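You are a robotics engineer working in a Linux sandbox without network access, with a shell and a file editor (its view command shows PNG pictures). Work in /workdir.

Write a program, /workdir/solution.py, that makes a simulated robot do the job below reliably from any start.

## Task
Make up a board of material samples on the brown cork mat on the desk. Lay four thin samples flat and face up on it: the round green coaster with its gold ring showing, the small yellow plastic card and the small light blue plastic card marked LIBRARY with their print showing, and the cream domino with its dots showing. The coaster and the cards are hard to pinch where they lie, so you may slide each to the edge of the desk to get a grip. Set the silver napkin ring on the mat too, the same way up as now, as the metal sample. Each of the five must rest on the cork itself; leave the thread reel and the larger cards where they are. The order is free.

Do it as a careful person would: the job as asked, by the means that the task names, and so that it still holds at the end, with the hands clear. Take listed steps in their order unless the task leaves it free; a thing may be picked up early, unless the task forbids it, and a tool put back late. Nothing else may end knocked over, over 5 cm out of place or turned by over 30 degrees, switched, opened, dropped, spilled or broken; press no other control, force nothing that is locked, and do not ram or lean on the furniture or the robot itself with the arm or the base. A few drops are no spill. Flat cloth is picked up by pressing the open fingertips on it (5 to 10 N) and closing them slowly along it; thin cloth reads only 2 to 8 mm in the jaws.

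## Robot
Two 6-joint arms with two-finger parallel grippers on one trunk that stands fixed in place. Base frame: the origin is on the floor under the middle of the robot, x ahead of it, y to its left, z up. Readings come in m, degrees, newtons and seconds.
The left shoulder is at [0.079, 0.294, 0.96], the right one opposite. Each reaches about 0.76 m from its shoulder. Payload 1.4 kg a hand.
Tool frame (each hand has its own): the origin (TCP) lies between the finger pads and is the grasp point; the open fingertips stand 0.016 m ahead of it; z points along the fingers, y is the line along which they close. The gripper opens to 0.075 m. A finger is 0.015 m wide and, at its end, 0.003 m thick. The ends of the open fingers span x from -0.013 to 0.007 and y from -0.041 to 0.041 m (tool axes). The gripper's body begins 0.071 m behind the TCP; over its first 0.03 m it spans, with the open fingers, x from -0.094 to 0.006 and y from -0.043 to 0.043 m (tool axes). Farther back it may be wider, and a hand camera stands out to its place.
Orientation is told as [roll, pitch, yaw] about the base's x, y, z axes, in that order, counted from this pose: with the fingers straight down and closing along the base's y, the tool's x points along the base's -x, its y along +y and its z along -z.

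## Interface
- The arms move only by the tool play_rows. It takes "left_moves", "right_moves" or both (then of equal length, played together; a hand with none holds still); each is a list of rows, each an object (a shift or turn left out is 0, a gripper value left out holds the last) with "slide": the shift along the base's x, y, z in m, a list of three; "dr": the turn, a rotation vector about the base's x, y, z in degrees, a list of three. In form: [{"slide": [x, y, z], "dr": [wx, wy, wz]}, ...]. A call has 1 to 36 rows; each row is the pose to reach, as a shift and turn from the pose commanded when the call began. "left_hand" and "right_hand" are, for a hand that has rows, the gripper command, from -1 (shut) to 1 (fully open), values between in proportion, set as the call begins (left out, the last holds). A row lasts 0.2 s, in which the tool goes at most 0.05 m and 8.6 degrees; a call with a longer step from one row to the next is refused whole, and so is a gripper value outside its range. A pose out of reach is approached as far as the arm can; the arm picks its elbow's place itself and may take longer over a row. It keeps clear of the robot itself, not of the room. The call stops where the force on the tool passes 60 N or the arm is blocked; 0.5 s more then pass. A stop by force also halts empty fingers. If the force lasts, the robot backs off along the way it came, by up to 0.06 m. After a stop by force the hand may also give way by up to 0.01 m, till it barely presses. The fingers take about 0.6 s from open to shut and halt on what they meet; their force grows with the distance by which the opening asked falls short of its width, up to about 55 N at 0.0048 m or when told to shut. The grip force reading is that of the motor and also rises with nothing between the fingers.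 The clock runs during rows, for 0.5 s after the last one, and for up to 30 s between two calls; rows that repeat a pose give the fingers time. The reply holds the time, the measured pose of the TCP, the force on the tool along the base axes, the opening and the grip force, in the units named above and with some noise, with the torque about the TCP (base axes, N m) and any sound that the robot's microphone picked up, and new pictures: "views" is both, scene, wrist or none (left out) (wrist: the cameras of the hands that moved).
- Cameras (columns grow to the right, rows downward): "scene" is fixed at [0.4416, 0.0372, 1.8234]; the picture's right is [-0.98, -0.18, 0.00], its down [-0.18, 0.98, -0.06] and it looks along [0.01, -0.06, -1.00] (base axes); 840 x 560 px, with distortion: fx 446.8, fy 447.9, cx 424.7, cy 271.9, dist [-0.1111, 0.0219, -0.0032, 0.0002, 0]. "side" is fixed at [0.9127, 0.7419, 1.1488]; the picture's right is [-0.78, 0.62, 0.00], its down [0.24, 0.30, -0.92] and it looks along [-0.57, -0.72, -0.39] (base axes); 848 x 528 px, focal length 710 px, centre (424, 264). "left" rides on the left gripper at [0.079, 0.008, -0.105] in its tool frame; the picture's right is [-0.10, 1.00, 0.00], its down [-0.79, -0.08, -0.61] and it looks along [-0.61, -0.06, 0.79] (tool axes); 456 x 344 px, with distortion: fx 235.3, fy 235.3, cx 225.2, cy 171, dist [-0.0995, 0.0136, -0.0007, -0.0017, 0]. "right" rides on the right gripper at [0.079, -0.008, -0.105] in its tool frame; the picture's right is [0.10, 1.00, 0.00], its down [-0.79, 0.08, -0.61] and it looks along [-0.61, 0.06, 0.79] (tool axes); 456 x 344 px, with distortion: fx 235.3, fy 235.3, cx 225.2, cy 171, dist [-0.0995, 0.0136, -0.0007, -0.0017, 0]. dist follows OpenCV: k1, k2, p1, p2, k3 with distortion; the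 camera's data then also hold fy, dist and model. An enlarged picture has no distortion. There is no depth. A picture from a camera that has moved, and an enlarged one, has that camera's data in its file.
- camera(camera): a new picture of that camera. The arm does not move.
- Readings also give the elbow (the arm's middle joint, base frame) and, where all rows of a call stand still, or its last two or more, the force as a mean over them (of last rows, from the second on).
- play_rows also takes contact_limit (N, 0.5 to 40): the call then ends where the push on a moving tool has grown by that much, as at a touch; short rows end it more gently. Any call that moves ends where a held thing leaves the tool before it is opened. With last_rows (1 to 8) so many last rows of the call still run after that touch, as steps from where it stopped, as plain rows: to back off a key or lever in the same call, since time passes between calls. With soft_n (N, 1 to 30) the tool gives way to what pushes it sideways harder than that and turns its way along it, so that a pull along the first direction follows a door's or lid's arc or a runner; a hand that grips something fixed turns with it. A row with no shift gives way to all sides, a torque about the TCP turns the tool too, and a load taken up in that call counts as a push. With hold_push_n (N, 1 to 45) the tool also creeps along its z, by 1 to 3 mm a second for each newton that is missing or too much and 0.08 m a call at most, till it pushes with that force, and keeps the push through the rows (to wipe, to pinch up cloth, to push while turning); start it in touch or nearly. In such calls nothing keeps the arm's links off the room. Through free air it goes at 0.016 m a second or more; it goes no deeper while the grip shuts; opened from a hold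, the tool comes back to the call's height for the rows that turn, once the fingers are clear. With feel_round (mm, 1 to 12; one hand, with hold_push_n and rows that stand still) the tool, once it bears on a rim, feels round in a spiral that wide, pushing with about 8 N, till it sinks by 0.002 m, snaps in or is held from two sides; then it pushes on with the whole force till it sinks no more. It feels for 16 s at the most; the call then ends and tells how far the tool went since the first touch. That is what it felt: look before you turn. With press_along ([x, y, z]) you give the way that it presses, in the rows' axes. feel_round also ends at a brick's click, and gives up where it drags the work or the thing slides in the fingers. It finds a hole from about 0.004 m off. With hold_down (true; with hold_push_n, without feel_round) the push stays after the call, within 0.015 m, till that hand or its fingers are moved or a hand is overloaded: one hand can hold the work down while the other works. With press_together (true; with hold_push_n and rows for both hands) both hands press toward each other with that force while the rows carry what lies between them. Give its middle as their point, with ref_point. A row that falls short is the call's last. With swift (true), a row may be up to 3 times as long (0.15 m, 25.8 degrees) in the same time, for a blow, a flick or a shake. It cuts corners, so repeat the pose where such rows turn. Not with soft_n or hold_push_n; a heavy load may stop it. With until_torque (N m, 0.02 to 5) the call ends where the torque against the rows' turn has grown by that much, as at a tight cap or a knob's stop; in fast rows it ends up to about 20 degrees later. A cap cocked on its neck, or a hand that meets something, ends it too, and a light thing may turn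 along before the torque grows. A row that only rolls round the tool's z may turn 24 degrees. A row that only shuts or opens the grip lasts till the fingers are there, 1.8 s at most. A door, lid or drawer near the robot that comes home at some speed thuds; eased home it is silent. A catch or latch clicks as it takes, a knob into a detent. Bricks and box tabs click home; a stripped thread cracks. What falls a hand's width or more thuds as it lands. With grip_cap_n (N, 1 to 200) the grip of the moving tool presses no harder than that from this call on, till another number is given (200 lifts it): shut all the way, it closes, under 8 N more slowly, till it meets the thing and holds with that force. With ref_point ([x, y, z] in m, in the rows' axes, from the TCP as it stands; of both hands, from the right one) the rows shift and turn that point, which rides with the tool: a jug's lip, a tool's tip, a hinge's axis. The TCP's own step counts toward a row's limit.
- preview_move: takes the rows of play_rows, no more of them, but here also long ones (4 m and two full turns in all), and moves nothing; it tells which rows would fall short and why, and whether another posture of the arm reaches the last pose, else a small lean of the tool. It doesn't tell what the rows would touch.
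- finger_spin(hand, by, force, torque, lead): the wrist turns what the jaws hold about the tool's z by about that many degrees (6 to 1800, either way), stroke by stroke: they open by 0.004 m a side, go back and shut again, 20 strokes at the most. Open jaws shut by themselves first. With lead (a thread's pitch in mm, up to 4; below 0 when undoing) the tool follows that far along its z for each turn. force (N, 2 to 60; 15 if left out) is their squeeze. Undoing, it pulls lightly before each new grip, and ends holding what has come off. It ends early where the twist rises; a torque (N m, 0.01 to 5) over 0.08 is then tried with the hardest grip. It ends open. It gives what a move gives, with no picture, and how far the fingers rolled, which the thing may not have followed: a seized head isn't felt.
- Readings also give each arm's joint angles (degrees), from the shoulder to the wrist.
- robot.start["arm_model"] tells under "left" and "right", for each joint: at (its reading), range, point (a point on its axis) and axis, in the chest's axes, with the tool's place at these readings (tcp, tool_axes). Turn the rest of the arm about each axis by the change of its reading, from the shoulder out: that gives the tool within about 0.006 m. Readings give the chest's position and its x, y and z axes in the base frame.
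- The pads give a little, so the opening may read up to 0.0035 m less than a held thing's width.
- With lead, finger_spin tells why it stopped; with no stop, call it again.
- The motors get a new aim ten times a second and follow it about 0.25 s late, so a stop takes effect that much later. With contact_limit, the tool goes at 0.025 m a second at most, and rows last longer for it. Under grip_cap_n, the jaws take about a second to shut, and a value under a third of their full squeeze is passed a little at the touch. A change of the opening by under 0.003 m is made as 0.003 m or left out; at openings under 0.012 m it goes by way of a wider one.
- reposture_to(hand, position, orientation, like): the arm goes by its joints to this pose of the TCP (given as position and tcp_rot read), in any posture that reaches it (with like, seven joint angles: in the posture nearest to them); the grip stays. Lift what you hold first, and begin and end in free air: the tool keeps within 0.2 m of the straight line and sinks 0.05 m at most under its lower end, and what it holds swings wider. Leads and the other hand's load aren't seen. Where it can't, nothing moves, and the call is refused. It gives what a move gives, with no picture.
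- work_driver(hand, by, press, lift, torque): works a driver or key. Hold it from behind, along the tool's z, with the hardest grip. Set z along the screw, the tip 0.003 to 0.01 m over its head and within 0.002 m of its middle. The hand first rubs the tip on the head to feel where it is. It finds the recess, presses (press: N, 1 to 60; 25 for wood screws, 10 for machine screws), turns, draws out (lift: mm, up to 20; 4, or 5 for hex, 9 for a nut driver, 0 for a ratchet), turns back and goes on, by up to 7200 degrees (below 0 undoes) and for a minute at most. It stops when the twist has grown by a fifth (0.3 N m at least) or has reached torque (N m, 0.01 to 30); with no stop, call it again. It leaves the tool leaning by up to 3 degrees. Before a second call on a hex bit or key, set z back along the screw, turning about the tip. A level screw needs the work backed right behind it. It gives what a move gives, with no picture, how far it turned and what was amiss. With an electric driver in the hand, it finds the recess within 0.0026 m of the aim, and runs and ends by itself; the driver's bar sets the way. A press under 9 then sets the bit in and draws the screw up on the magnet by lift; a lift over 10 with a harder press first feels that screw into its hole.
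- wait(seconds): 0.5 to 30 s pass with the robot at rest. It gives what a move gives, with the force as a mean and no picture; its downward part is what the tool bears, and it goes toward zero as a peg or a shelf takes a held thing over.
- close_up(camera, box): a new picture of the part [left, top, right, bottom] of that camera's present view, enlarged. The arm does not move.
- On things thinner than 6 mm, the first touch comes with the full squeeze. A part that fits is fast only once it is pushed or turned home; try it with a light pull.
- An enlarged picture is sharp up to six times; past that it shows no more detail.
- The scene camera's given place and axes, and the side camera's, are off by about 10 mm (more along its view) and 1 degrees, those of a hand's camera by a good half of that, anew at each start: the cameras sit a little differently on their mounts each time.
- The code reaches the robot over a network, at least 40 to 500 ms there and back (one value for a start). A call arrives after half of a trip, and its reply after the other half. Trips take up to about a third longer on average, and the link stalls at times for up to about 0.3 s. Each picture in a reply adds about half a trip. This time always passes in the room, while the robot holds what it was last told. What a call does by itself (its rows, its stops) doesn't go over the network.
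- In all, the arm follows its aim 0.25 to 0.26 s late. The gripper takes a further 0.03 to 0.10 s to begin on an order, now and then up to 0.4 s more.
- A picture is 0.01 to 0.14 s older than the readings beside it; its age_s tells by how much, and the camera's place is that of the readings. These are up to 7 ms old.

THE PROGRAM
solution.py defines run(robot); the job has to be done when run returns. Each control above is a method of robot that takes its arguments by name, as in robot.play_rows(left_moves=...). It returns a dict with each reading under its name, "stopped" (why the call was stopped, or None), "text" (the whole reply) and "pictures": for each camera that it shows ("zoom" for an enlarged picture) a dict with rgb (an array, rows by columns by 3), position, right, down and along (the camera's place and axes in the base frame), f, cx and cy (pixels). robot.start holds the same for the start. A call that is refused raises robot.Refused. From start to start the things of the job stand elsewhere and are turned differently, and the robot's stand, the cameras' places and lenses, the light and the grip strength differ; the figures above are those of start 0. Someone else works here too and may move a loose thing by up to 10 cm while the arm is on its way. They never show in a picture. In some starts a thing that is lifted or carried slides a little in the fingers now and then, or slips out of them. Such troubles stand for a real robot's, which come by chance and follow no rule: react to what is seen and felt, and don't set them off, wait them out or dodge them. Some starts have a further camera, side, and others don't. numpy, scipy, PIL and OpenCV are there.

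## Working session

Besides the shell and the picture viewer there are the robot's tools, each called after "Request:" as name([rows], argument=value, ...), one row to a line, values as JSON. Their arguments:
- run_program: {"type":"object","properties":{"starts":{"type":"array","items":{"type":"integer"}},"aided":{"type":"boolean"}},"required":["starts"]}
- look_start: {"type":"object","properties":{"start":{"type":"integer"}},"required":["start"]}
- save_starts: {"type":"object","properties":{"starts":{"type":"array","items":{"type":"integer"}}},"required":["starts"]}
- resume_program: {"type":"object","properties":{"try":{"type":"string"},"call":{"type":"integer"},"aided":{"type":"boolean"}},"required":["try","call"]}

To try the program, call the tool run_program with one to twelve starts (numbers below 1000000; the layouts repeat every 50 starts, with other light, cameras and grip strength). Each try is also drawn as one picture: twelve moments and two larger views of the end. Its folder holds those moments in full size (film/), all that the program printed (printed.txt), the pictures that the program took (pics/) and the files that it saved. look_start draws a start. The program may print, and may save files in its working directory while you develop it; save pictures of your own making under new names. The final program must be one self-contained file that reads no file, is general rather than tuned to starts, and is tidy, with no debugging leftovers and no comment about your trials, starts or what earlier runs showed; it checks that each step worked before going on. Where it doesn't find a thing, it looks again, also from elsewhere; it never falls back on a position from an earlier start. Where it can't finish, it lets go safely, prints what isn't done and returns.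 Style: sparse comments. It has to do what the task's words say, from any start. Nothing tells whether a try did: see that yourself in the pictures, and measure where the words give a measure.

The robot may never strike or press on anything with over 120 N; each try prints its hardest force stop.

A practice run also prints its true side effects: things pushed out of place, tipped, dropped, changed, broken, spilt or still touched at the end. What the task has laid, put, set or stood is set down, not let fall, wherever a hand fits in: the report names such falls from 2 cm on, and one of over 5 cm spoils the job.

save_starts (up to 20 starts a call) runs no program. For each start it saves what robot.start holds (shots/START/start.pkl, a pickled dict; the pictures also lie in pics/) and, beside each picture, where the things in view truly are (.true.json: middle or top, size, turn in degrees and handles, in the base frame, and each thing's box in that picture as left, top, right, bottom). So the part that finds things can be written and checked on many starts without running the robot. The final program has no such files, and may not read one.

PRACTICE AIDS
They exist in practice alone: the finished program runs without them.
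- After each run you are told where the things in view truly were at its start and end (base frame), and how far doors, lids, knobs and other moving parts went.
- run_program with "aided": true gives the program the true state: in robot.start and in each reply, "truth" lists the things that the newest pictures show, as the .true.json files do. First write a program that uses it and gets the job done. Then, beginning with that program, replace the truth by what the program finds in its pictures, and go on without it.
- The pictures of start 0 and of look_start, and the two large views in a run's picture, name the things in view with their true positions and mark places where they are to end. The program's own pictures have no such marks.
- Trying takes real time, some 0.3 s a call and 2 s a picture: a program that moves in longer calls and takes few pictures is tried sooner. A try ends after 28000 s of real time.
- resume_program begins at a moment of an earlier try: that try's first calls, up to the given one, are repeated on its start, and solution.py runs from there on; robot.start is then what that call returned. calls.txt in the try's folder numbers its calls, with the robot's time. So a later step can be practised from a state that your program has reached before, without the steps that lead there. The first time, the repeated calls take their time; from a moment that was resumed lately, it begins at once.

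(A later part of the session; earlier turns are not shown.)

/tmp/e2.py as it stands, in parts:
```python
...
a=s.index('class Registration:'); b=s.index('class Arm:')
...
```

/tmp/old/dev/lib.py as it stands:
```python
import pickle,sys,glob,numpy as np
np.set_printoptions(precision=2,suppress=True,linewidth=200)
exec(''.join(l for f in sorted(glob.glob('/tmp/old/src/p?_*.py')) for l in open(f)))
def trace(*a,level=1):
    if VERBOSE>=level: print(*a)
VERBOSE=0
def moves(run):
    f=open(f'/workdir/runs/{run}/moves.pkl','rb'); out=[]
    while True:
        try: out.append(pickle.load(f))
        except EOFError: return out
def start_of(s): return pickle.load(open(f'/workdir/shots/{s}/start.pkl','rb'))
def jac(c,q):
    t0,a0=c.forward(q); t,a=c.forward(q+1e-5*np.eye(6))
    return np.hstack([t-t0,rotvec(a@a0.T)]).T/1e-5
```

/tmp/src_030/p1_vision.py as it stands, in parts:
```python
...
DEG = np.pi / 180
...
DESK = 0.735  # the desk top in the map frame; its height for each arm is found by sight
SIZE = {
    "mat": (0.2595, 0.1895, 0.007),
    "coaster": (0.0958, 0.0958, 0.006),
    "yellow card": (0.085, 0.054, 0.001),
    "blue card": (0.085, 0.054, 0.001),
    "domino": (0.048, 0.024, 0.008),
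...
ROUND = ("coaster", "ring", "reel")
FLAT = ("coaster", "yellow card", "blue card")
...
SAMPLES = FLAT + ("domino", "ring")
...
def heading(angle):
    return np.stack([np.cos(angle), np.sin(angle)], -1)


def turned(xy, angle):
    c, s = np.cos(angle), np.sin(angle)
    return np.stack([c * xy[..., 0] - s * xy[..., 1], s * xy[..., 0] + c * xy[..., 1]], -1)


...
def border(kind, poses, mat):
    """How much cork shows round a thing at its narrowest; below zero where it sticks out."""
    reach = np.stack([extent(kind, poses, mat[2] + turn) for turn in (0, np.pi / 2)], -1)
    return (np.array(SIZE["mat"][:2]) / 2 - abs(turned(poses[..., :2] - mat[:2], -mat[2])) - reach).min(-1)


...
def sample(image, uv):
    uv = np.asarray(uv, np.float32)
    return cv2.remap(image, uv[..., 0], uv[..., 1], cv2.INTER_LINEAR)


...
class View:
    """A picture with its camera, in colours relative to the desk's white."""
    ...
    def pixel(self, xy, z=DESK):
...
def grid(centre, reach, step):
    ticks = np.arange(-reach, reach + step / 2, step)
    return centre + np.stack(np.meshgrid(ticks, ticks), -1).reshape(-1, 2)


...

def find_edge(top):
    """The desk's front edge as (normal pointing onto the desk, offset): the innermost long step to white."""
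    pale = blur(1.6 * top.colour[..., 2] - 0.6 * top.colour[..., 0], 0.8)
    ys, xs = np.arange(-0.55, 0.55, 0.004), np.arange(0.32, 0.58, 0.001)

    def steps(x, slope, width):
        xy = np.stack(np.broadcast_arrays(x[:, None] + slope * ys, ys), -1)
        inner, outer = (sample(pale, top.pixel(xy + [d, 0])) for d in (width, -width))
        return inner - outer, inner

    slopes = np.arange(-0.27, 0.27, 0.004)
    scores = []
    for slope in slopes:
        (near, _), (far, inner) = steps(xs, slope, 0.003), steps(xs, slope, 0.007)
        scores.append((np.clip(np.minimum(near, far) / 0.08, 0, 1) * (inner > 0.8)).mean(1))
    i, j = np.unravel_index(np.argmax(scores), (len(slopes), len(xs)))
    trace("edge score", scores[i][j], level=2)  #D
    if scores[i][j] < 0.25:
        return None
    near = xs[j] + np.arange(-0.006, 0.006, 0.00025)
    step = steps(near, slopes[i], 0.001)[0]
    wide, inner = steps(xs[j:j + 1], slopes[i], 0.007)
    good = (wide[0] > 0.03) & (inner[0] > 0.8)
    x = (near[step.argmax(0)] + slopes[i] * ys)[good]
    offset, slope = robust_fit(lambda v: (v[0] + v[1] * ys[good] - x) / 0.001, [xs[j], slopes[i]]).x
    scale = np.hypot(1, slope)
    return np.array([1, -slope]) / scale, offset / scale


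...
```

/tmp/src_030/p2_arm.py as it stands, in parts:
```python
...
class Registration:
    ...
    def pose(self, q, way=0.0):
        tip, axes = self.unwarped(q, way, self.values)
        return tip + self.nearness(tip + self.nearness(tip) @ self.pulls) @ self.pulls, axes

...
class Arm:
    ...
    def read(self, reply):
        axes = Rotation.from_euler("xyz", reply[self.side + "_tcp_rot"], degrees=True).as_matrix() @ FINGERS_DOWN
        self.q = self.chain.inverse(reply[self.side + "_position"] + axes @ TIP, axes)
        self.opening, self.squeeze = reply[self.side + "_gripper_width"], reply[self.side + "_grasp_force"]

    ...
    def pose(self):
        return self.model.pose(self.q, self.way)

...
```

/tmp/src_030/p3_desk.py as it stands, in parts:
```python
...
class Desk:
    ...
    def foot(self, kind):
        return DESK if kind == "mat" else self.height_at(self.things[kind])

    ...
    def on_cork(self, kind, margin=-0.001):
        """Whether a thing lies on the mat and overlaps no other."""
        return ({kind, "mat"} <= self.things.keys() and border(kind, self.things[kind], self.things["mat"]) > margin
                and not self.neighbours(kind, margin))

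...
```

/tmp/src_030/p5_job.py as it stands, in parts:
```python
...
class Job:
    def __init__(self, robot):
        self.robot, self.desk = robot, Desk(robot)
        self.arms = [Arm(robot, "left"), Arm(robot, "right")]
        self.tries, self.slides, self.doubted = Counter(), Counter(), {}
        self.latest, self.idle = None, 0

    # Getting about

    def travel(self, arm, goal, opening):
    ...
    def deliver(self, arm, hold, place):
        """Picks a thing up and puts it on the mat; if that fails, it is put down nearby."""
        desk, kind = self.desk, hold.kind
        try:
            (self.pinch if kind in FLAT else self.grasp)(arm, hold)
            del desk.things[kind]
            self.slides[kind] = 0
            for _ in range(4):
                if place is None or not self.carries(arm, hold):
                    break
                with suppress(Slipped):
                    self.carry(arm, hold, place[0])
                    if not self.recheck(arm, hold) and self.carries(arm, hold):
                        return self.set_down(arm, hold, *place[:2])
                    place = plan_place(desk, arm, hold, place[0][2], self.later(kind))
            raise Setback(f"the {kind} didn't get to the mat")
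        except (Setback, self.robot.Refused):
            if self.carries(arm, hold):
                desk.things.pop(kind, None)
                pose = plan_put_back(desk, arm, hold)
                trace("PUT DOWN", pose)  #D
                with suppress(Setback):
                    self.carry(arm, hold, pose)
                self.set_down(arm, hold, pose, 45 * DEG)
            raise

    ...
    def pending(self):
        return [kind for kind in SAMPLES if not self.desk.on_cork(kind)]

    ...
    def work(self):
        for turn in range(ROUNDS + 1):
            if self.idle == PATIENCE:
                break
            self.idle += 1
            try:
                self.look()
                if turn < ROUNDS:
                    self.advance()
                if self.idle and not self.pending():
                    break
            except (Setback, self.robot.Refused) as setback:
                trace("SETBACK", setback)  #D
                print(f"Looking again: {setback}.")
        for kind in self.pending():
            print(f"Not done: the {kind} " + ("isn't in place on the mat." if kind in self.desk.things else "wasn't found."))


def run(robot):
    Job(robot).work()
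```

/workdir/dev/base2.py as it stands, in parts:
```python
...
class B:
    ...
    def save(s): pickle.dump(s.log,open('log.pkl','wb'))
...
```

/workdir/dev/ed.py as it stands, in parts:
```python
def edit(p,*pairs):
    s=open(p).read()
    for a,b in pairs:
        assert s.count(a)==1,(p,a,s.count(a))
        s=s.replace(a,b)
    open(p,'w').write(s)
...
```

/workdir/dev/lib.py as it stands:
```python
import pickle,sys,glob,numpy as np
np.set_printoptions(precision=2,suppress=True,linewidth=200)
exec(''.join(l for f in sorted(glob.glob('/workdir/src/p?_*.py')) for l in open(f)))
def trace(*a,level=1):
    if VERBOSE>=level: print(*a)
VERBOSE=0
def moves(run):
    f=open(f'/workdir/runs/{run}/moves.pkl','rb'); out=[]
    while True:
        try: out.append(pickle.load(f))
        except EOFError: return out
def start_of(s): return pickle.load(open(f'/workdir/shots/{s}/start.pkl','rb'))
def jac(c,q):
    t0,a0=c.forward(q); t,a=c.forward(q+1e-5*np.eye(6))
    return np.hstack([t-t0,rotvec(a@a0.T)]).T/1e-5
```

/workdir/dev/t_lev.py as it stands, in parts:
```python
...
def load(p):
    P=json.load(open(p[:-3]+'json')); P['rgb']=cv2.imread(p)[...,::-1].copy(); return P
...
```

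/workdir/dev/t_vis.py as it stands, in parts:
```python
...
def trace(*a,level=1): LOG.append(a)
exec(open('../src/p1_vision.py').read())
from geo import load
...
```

View /workdir/runs/030_start153/film.png

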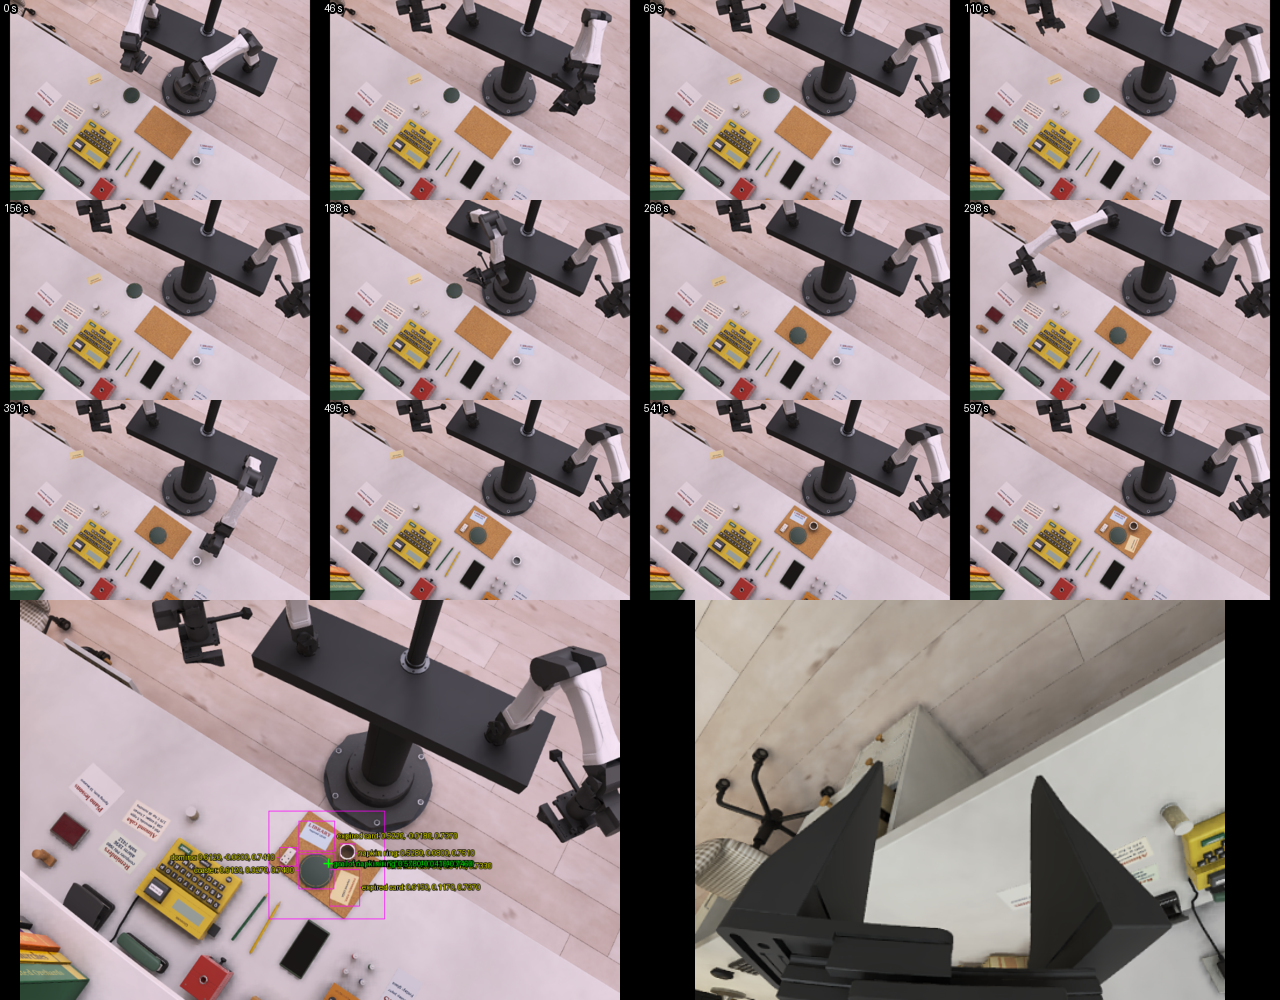

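```bash
cd /workdir && ls runs/030_start153 runs/030_start153/pics | tail -30; cat dev/marg.py; cat dev/s.sh; ls dev
```

```text
304_scene.json
304_scene.png
305_zoom.json
305_zoom.png
306_zoom.json
306_zoom.png
307_zoom.json
307_zoom.png
308_zoom.json
308_zoom.png
310_right.json
310_right.png
316_zoom.json
316_zoom.png
320_zoom.json
320_zoom.png
321_right.json
321_right.png
322_zoom.json
322_zoom.png
330_scene.json
330_scene.png
331_zoom.json
331_zoom.png
332_zoom.json
332_zoom.png
333_zoom.json
333_zoom.png
334_zoom.json
334_zoom.png
exec(open('dev/lib.py').read())
for r in sorted(glob.glob(f'runs/{sys.argv[1]}*'),key=lambda r:(r[:8],int(r.split('start')[-1]))):
    fs=sorted(glob.glob(r+'/top*.pkl'))
    if not fs: continue
    T=pickle.load(open(fs[-1],'rb'))[5]
    if 'mat' in T: print(r[5:],' '.join(f"{k[0]}{border(k,T[k],T['mat'])*1000:3.0f}/{min(gaps(k,T[k],o,T[o]) for o in SAMPLES if o!=k and o in T)*1000:<3.0f}" for k in SAMPLES if k in T))
#!/bin/bash
python3 dev/sum.py $1 | sed -E "s/ the ([a-z ]+) isn't where it was/?\1/g; s/the [a-z]+ arm stopped short: out of reach/OOR/g; s/<[0-9]+ search[^>]*>/s/g; s/[^0-9<]*commanded pose is now the measured one/ STOP/g" | cut -c1-700
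base.py
base2.py
build.sh
cal0.pkl
cal0.py
cal1.py
cal2.py
cal3.pkl
cal3.py
cal4.py
cal5.py
ed.py
geo.py
kin.py
lag.py
lib.py
marg.py
mock.py
mont.py
peeks.py
rel.py
resight.py
s.sh
sights.pkl
sights.py
slides.py
stress.py
stsum.py
sum.py
t_dom.py
t_lev.py
t_plan.py
t_ring.py
t_top.py
t_vis.py
tail.py
tr.sh
vis0.py
x_body.py
x_d.py
x_drop.py
x_f.py
x_hook.py
x_nudge.py
x_rel.py
x_resume.py
x_s.py
x_slip.py
```

```bash
cd /workdir && python3 - <<'E'
from PIL import Image
ims=[Image.open(f'runs/030_start153/pics/{n}_zoom.png') for n in (331,332,333,334)]
w,h=ims[0].size
m=Image.new('RGB',(2*w,2*h))
for i,im in enumerate(ims): m.paste(im,((i%2)*w,(i//2)*h))
m.save('view/a.png'); print(m.size)
E
cat dev/lib.py; cat runs/030_start153/pics/332_zoom.json
```

```text
(1680, 1128)
import pickle,sys,glob,numpy as np
np.set_printoptions(precision=2,suppress=True,linewidth=200)
exec(''.join(l for f in sorted(glob.glob('/workdir/src/p?_*.py')) for l in open(f)))
def trace(*a,level=1):
    if VERBOSE>=level: print(*a)
VERBOSE=0
def moves(run):
    f=open(f'/workdir/runs/{run}/moves.pkl','rb'); out=[]
    while True:
        try: out.append(pickle.load(f))
        except EOFError: return out
def start_of(s): return pickle.load(open(f'/workdir/shots/{s}/start.pkl','rb'))
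def jac(c,q):
    t0,a0=c.forward(q); t,a=c.forward(q+1e-5*np.eye(6))
    return np.hstack([t-t0,rotvec(a@a0.T)]).T/1e-5
{"position": [0.8234, 0.1573, 2.0737], "right": [-0.4691, 0.8831, 0.0], "down": [0.8328, 0.4424, -0.3326], "along": [-0.2937, -0.156, -0.9431], "f": 1774.9, "cx": 640.2, "cy": 122.4, "age_s": 0.031}
```

View /workdir/view/a.png

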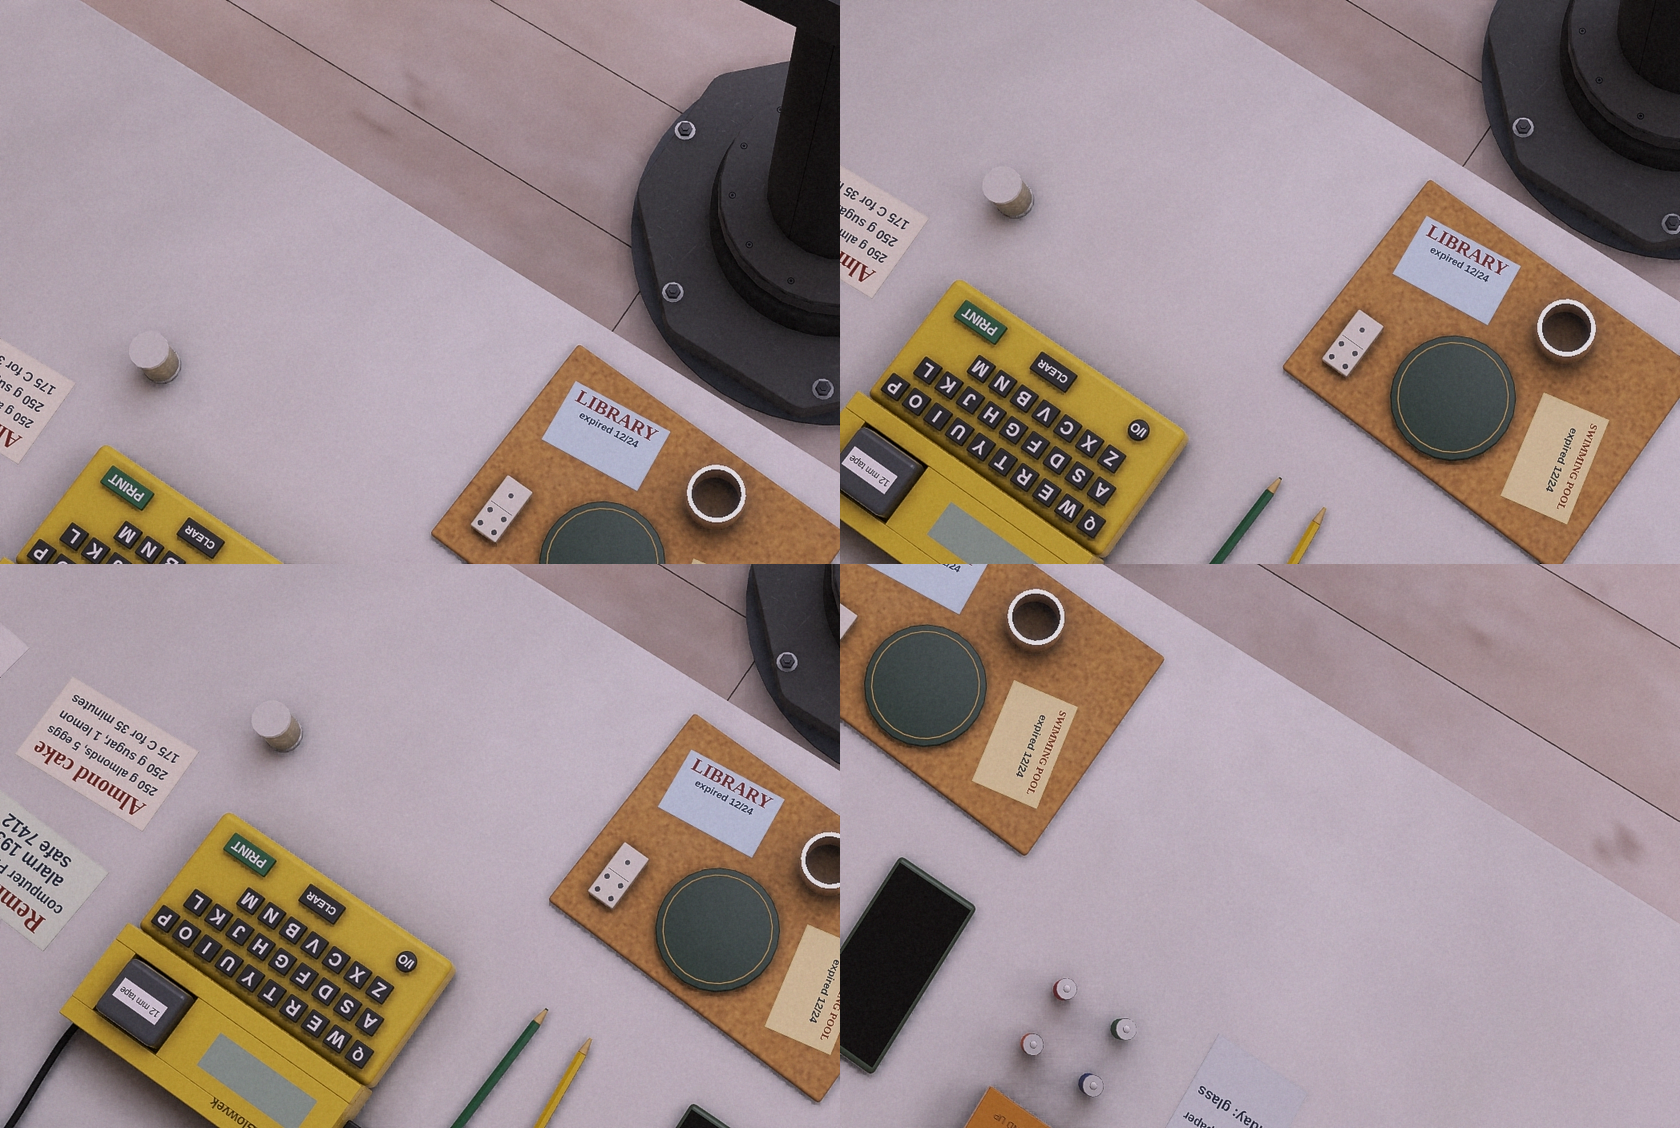

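```bash
cd /workdir && cat dev/tail.py | head -70; ls runs/030_start153 | head -30
```

```text
# ---- development hooks
import pickle, time, traceback
np.set_printoptions(precision=4, suppress=True, linewidth=250)
_T = open("trace.txt", "w"); _S = {"n": 0, "t": 0}
def _f(a):
    if isinstance(a, (np.ndarray, float, np.floating)):
        a = np.asarray(a, float); return str(np.round(a, 4 if a.size and np.nanmax(abs(a)) < 1.0 else 2))
    return str(a)
def trace(*a, level=1):
    _T.write(("" if level == 1 else "~") + f"[{_S['n']}] " + " ".join(map(_f, a)) + "\n"); _T.flush()
_L = open("moves.pkl", "wb")
def trace_reply(arm, r):
    s = arm.side; aims = arm.__dict__.pop("sent", None)
    pickle.dump(dict(n=_S["n"], side=s, aims=aims, q=arm.q, F=r[s + "_contact_force"], T=r[s + "_wrist_torque"], way=arm.way.copy(), values=arm.model.values), _L); _L.flush()
    x = [l for l in r["text"].split("\n") if not l.startswith(("left_", "right_", "chest", "time")) and "allow a turn" not in l and "mean" not in l]
    trace("  play", s, r["time_s"], arm.pose[0], "w", arm.opening, r[s + "_grasp_force"], "F", r[s + "_contact_force"], *x, level=1 if x else 2)
_G = open("sights.pkl", "wb")
def trace_sight(desk, arm, outlines, fit, tip, axes):
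    pickle.dump(dict(n=_S["n"], side=arm.side, q=arm.q, way=arm.way, mount=arm.model.mount, values=arm.model.values, x=fit.x, fun=fit.fun, tip=tip, axes=axes, held=0.003 < arm.opening < 0.06 and arm.squeeze > 10 or arm.squeeze > 1.12 * arm.idle_squeeze,
        outlines=[(o.kind, o.rays, o.pixel_angle, desk.things[o.kind], desk.foot(o.kind)) for o in outlines], info=fit.jac.T @ fit.jac, things=dict(desk.things)), _G); _G.flush()
def trace_survey(desk):
    trace("survey", desk.inward, desk.offset, " ".join(f"{k}:{p[0]:.3f},{p[1]:.3f},{p[2]/DEG:.0f}" for k, p in desk.things.items()))
    im = desk.top.rgb[..., ::-1].copy(); im[(desk.clutter > 0) & (desk.clutter < 0.0015)] = (0, 255, 0)
    for k, p in desk.things.items():
        cv2.polylines(im, [desk.top.pixel(rim(k, p), desk.foot(k) + SIZE[k][2]).round().astype(np.int32)], True, (255, 0, 0), 1)
    n, o = desk.inward, desk.offset
    cv2.polylines(im, [desk.top.pixel(np.array([[(o - n[1] * y) / n[0], y] for y in (-.7, .7)])).round().astype(np.int32)], True, (0, 0, 255), 1)
    cv2.imwrite(f"map{_S['n']:03d}.jpg", im)
    t = desk.top; pickle.dump((cv2.imencode(".png", t.rgb)[1], t.origin, t.axes, t.matrix, t.white, dict(desk.things), n, o, _S.get("truth")), open(f"top{_S['n']:03d}.pkl", "wb"))
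def peek(P, half=70):
    r = _S["robot"]
    if not PEEK or "side" not in r.start["pictures"]: return
    v = View.of(r.start["pictures"]["side"]); u, w = v.pixel(np.asarray(P[:2]), P[2])
    half = int(min(170, half * 0.6 / norm(v.origin - P)))
    u = int(np.clip(u, half * 1.6, 847 - half * 1.6)); w = int(np.clip(w, half, 527 - half))
    r.close_up(camera="side", box=[int(u - half * 1.6), w - half, int(u + half * 1.6), w + half]); trace("peek")
class _Spy:
    def __init__(s, r): s._r = r; s.start = r.start; s.Refused = r.Refused
    def __getattr__(s, name):
        def call(**kw):
            out = getattr(s._r, name)(**kw); _S["n"] += 1
            if out.get("truth"):
                _S["truth"] = out["truth"]
                for x in out["truth"]:
                    if x["name"] in ("coaster", "cork mat", "expired card", "domino", "napkin ring"):
                        key = (x["name"], tuple(x["centre"]), x.get("yaw"), x.get("tilt"))
                        if key not in _S: _S[key] = 1; trace("    TRUE", *key)
            return out
        return call
_run = run
def run(robot):
    _S["robot"] = _Spy(robot); t = time.process_time()
    try: _run(_S["robot"])
    except Exception: trace("CRASH", traceback.format_exc()); raise
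    finally: trace("cpu", time.process_time() - t)
calls.txt
film
film.png
map007.jpg
map031.jpg
map057.jpg
map075.jpg
map083.jpg
map113.jpg
map121.jpg
map129.jpg
map145.jpg
map167.jpg
map183.jpg
map203.jpg
map226.jpg
map248.jpg
map273.jpg
map298.jpg
moves.pkl
pics
printed.txt
sights.pkl
solution.py
top007.pkl
top031.pkl
top057.pkl
top075.pkl
top083.pkl
top113.pkl
```

```bash
cd /workdir && cat > dev/t_face.py <<'E'
exec(open('dev/lib.py').read())
def marking(top, kind, pose, z):
    z = z + SIZE[kind][2]
    if kind in ROUND:
        xy = pose[:2] + np.multiply.outer(np.arange(0.030, 0.0451, 0.0005), heading(np.arange(60) * 6 * DEG))
        red = sample(top.colour[..., 0], top.pixel(xy, z))
        # ridge
        ridge = red[4:-4] - np.maximum(red[:-8], red[8:])
        return np.median(ridge.max(0) / np.median(red)), np.median(ridge[:10].max(0) / np.median(red)), 0.032+0.0005*np.median(ridge.argmax(0))
    xy = pose[:2] + turned(grid(np.zeros(2), 0.42, 0.01) * SIZE[kind][:2], pose[2])
    g = sample(top.grey, top.pixel(xy, z)[None])[0]
    n=int(np.sqrt(len(g))); G=g.reshape(n,n)
    f=lambda g:1-np.percentile(g,5)/np.median(g)
    return f(g), min(f(G[:n//4]),f(G[-n//4:])),0
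res={k:[] for k in FLAT}
for r in sorted(glob.glob('runs/02[1267]_*')+glob.glob('runs/030_*')+glob.glob('runs/01[5-9]_*')):
    fs=sorted(glob.glob(r+'/top*.pkl'))
    if not fs: continue
    d=pickle.load(open(fs[-1],'rb'))
    top=View(cv2.imdecode(d[0],1),d[1],d[2],d[3],white=d[4]); T=d[5]
    for k in FLAT:
        if k in T and 'mat' in T and border(k,T[k],T['mat'])>0: res[k].append((*marking(top,k,T[k],DESK+0.007),r[5:]))
for k,v in res.items():
    a=np.array([x[:3] for x in v])
    print(k,len(v),'marked',np.percentile(a[:,0],[0,5,50,100]).round(3).tolist(),'blank',np.percentile(a[:,1],[0,50,95,100]).round(3).tolist(),np.percentile(a[:,2],[0,50,100]).round(4).tolist(),sorted(v)[:2])
E
python3 dev/t_face.py
```

```text
coaster 91 marked [0.39, 0.492, 0.62, 0.945] blank [-0.0, 0.005, 0.013, 0.016] [0.0415, 0.042, 0.042] [(np.float32(0.3901111), np.float32(0.0022911269), np.float64(0.04175), '022_start89'), (np.float32(0.45823115), np.float32(0.0015562795), np.float64(0.042), '017_start30')]
yellow card 90 marked [0.208, 0.225, 0.267, 0.34] blank [0.003, 0.01, 0.029, 0.059] [0.0, 0.0, 0.0] [(np.float32(0.20816892), np.float32(0.010410726), 0, '017_start28'), (np.float32(0.22162318), np.float32(0.011083901), 0, '017_start70')]
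blue card 91 marked [0.321, 0.338, 0.379, 0.457] blank [0.003, 0.008, 0.021, 0.03] [0.0, 0.0, 0.0] [(np.float32(0.32063377), np.float32(0.022579908), 0, '017_start28'), (np.float32(0.33345246), np.float32(0.0054347515), 0, '026_start117')]
```

```bash
cd /workdir && python3 - <<'E'
exec(open('dev/ed.py').read())
edit('src/p1_vision.py',('''def find_edge(top):''','''def shows_face(top, kind, pose, z):
    """Whether the coaster's gold ring or a card's print stands out."""
    if kind in ROUND:
        xy = pose[:2] + np.multiply.outer(np.arange(0.036, 0.0451, 0.0005), heading(np.arange(60) * 6 * DEG))
        red = sample(top.colour[..., 0], top.pixel(xy, z + SIZE[kind][2]))
        return np.median((red[4:-4] - np.maximum(red[:-8], red[8:])).max(0)) > 0.1 * np.median(red)
    xy = pose[:2] + turned(grid(np.zeros(2), 0.42, 0.01) * SIZE[kind][:2], pose[2])
    grey = sample(top.grey, top.pixel(xy, z)[None])
    return np.percentile(grey, 5) < 0.9 * np.median(grey)


def find_edge(top):'''))
edit('src/p5_job.py',('''        for kind in self.pending():
            print(f"Not done: the {kind} " + ("isn't in place on the mat." if kind in self.desk.things else "wasn't found."))


def run(robot):
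    Job(robot).work()''','''
    def report(self):
        desk = self.desk
        for kind in SAMPLES:
            if kind not in desk.things:
                print(f"Not done: the {kind} wasn't found.")
            elif not desk.on_cork(kind):
                print(f"Not done: the {kind} isn't in place on the mat.")
            elif kind in FLAT and not shows_face(desk.top, kind, desk.things[kind], desk.foot(kind)):
                print(f"Not done: the {kind} doesn't show its face.")


def run(robot):
    job = Job(robot)
    job.work()
    job.report()'''))
E
cat > dev/t_face2.py <<'E'
exec(open('dev/lib.py').read())
n=bad=0
for r in sorted(glob.glob('runs/02[1267]_*')+glob.glob('runs/030_*')):
    for f in sorted(glob.glob(r+'/top*.pkl'))[-1:]+sorted(glob.glob(r+'/top*.pkl'))[:1]:
        d=pickle.load(open(f,'rb'))
        top=View(cv2.imdecode(d[0],1),d[1],d[2],d[3],white=d[4]); T=d[5]
        for k in FLAT:
            if k in T and 'mat' in T:
                n+=1
                if not shows_face(top,k,T[k],DESK+0.007*(border(k,T[k],T['mat'])>0)): bad+=1; print(f,k)
print(n,bad)
E
python3 dev/t_face2.py; grep -n "Job(\|\.work()" dev/*.py; dev/build.sh dev
```

```text
354 0
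dev/mock.py:23:    LOG.clear(); J=Job(Fake(start_of(n))); d=J.desk; W={k:p.copy() for k,p in things.items()}; J.W=W
dev/mock.py:53:    with contextlib.redirect_stdout(io.StringIO()): J.work()
dev/t_plan.py:3:    st=start_of(int(run.split('start')[-1])%50); J=Job(type('R',(),{'start':st,'Refused':Setback}))
1945 solution.py
```

```bash
cd /workdir && python3 - <<'E'
exec(open('dev/ed.py').read())
edit('src/p5_job.py',('''        self.latest, self.idle = None, 0

''','''        self.latest, self.idle = None, 0
        self.setbacks = (Setback, robot.Refused, ValueError, cv2.error)  # a fit can fail on a poor picture

'''),('''        except (Setback, self.robot.Refused):
''','''        except self.setbacks:
'''),('''            except (Setback, self.robot.Refused) as setback:''','''            except self.setbacks as setback:'''))
E
dev/build.sh dev; python3 dev/mock.py 3
```

```text
1946 solution.py
030_start153 [] rC pC rY pY rB pB gD gR 14s
```

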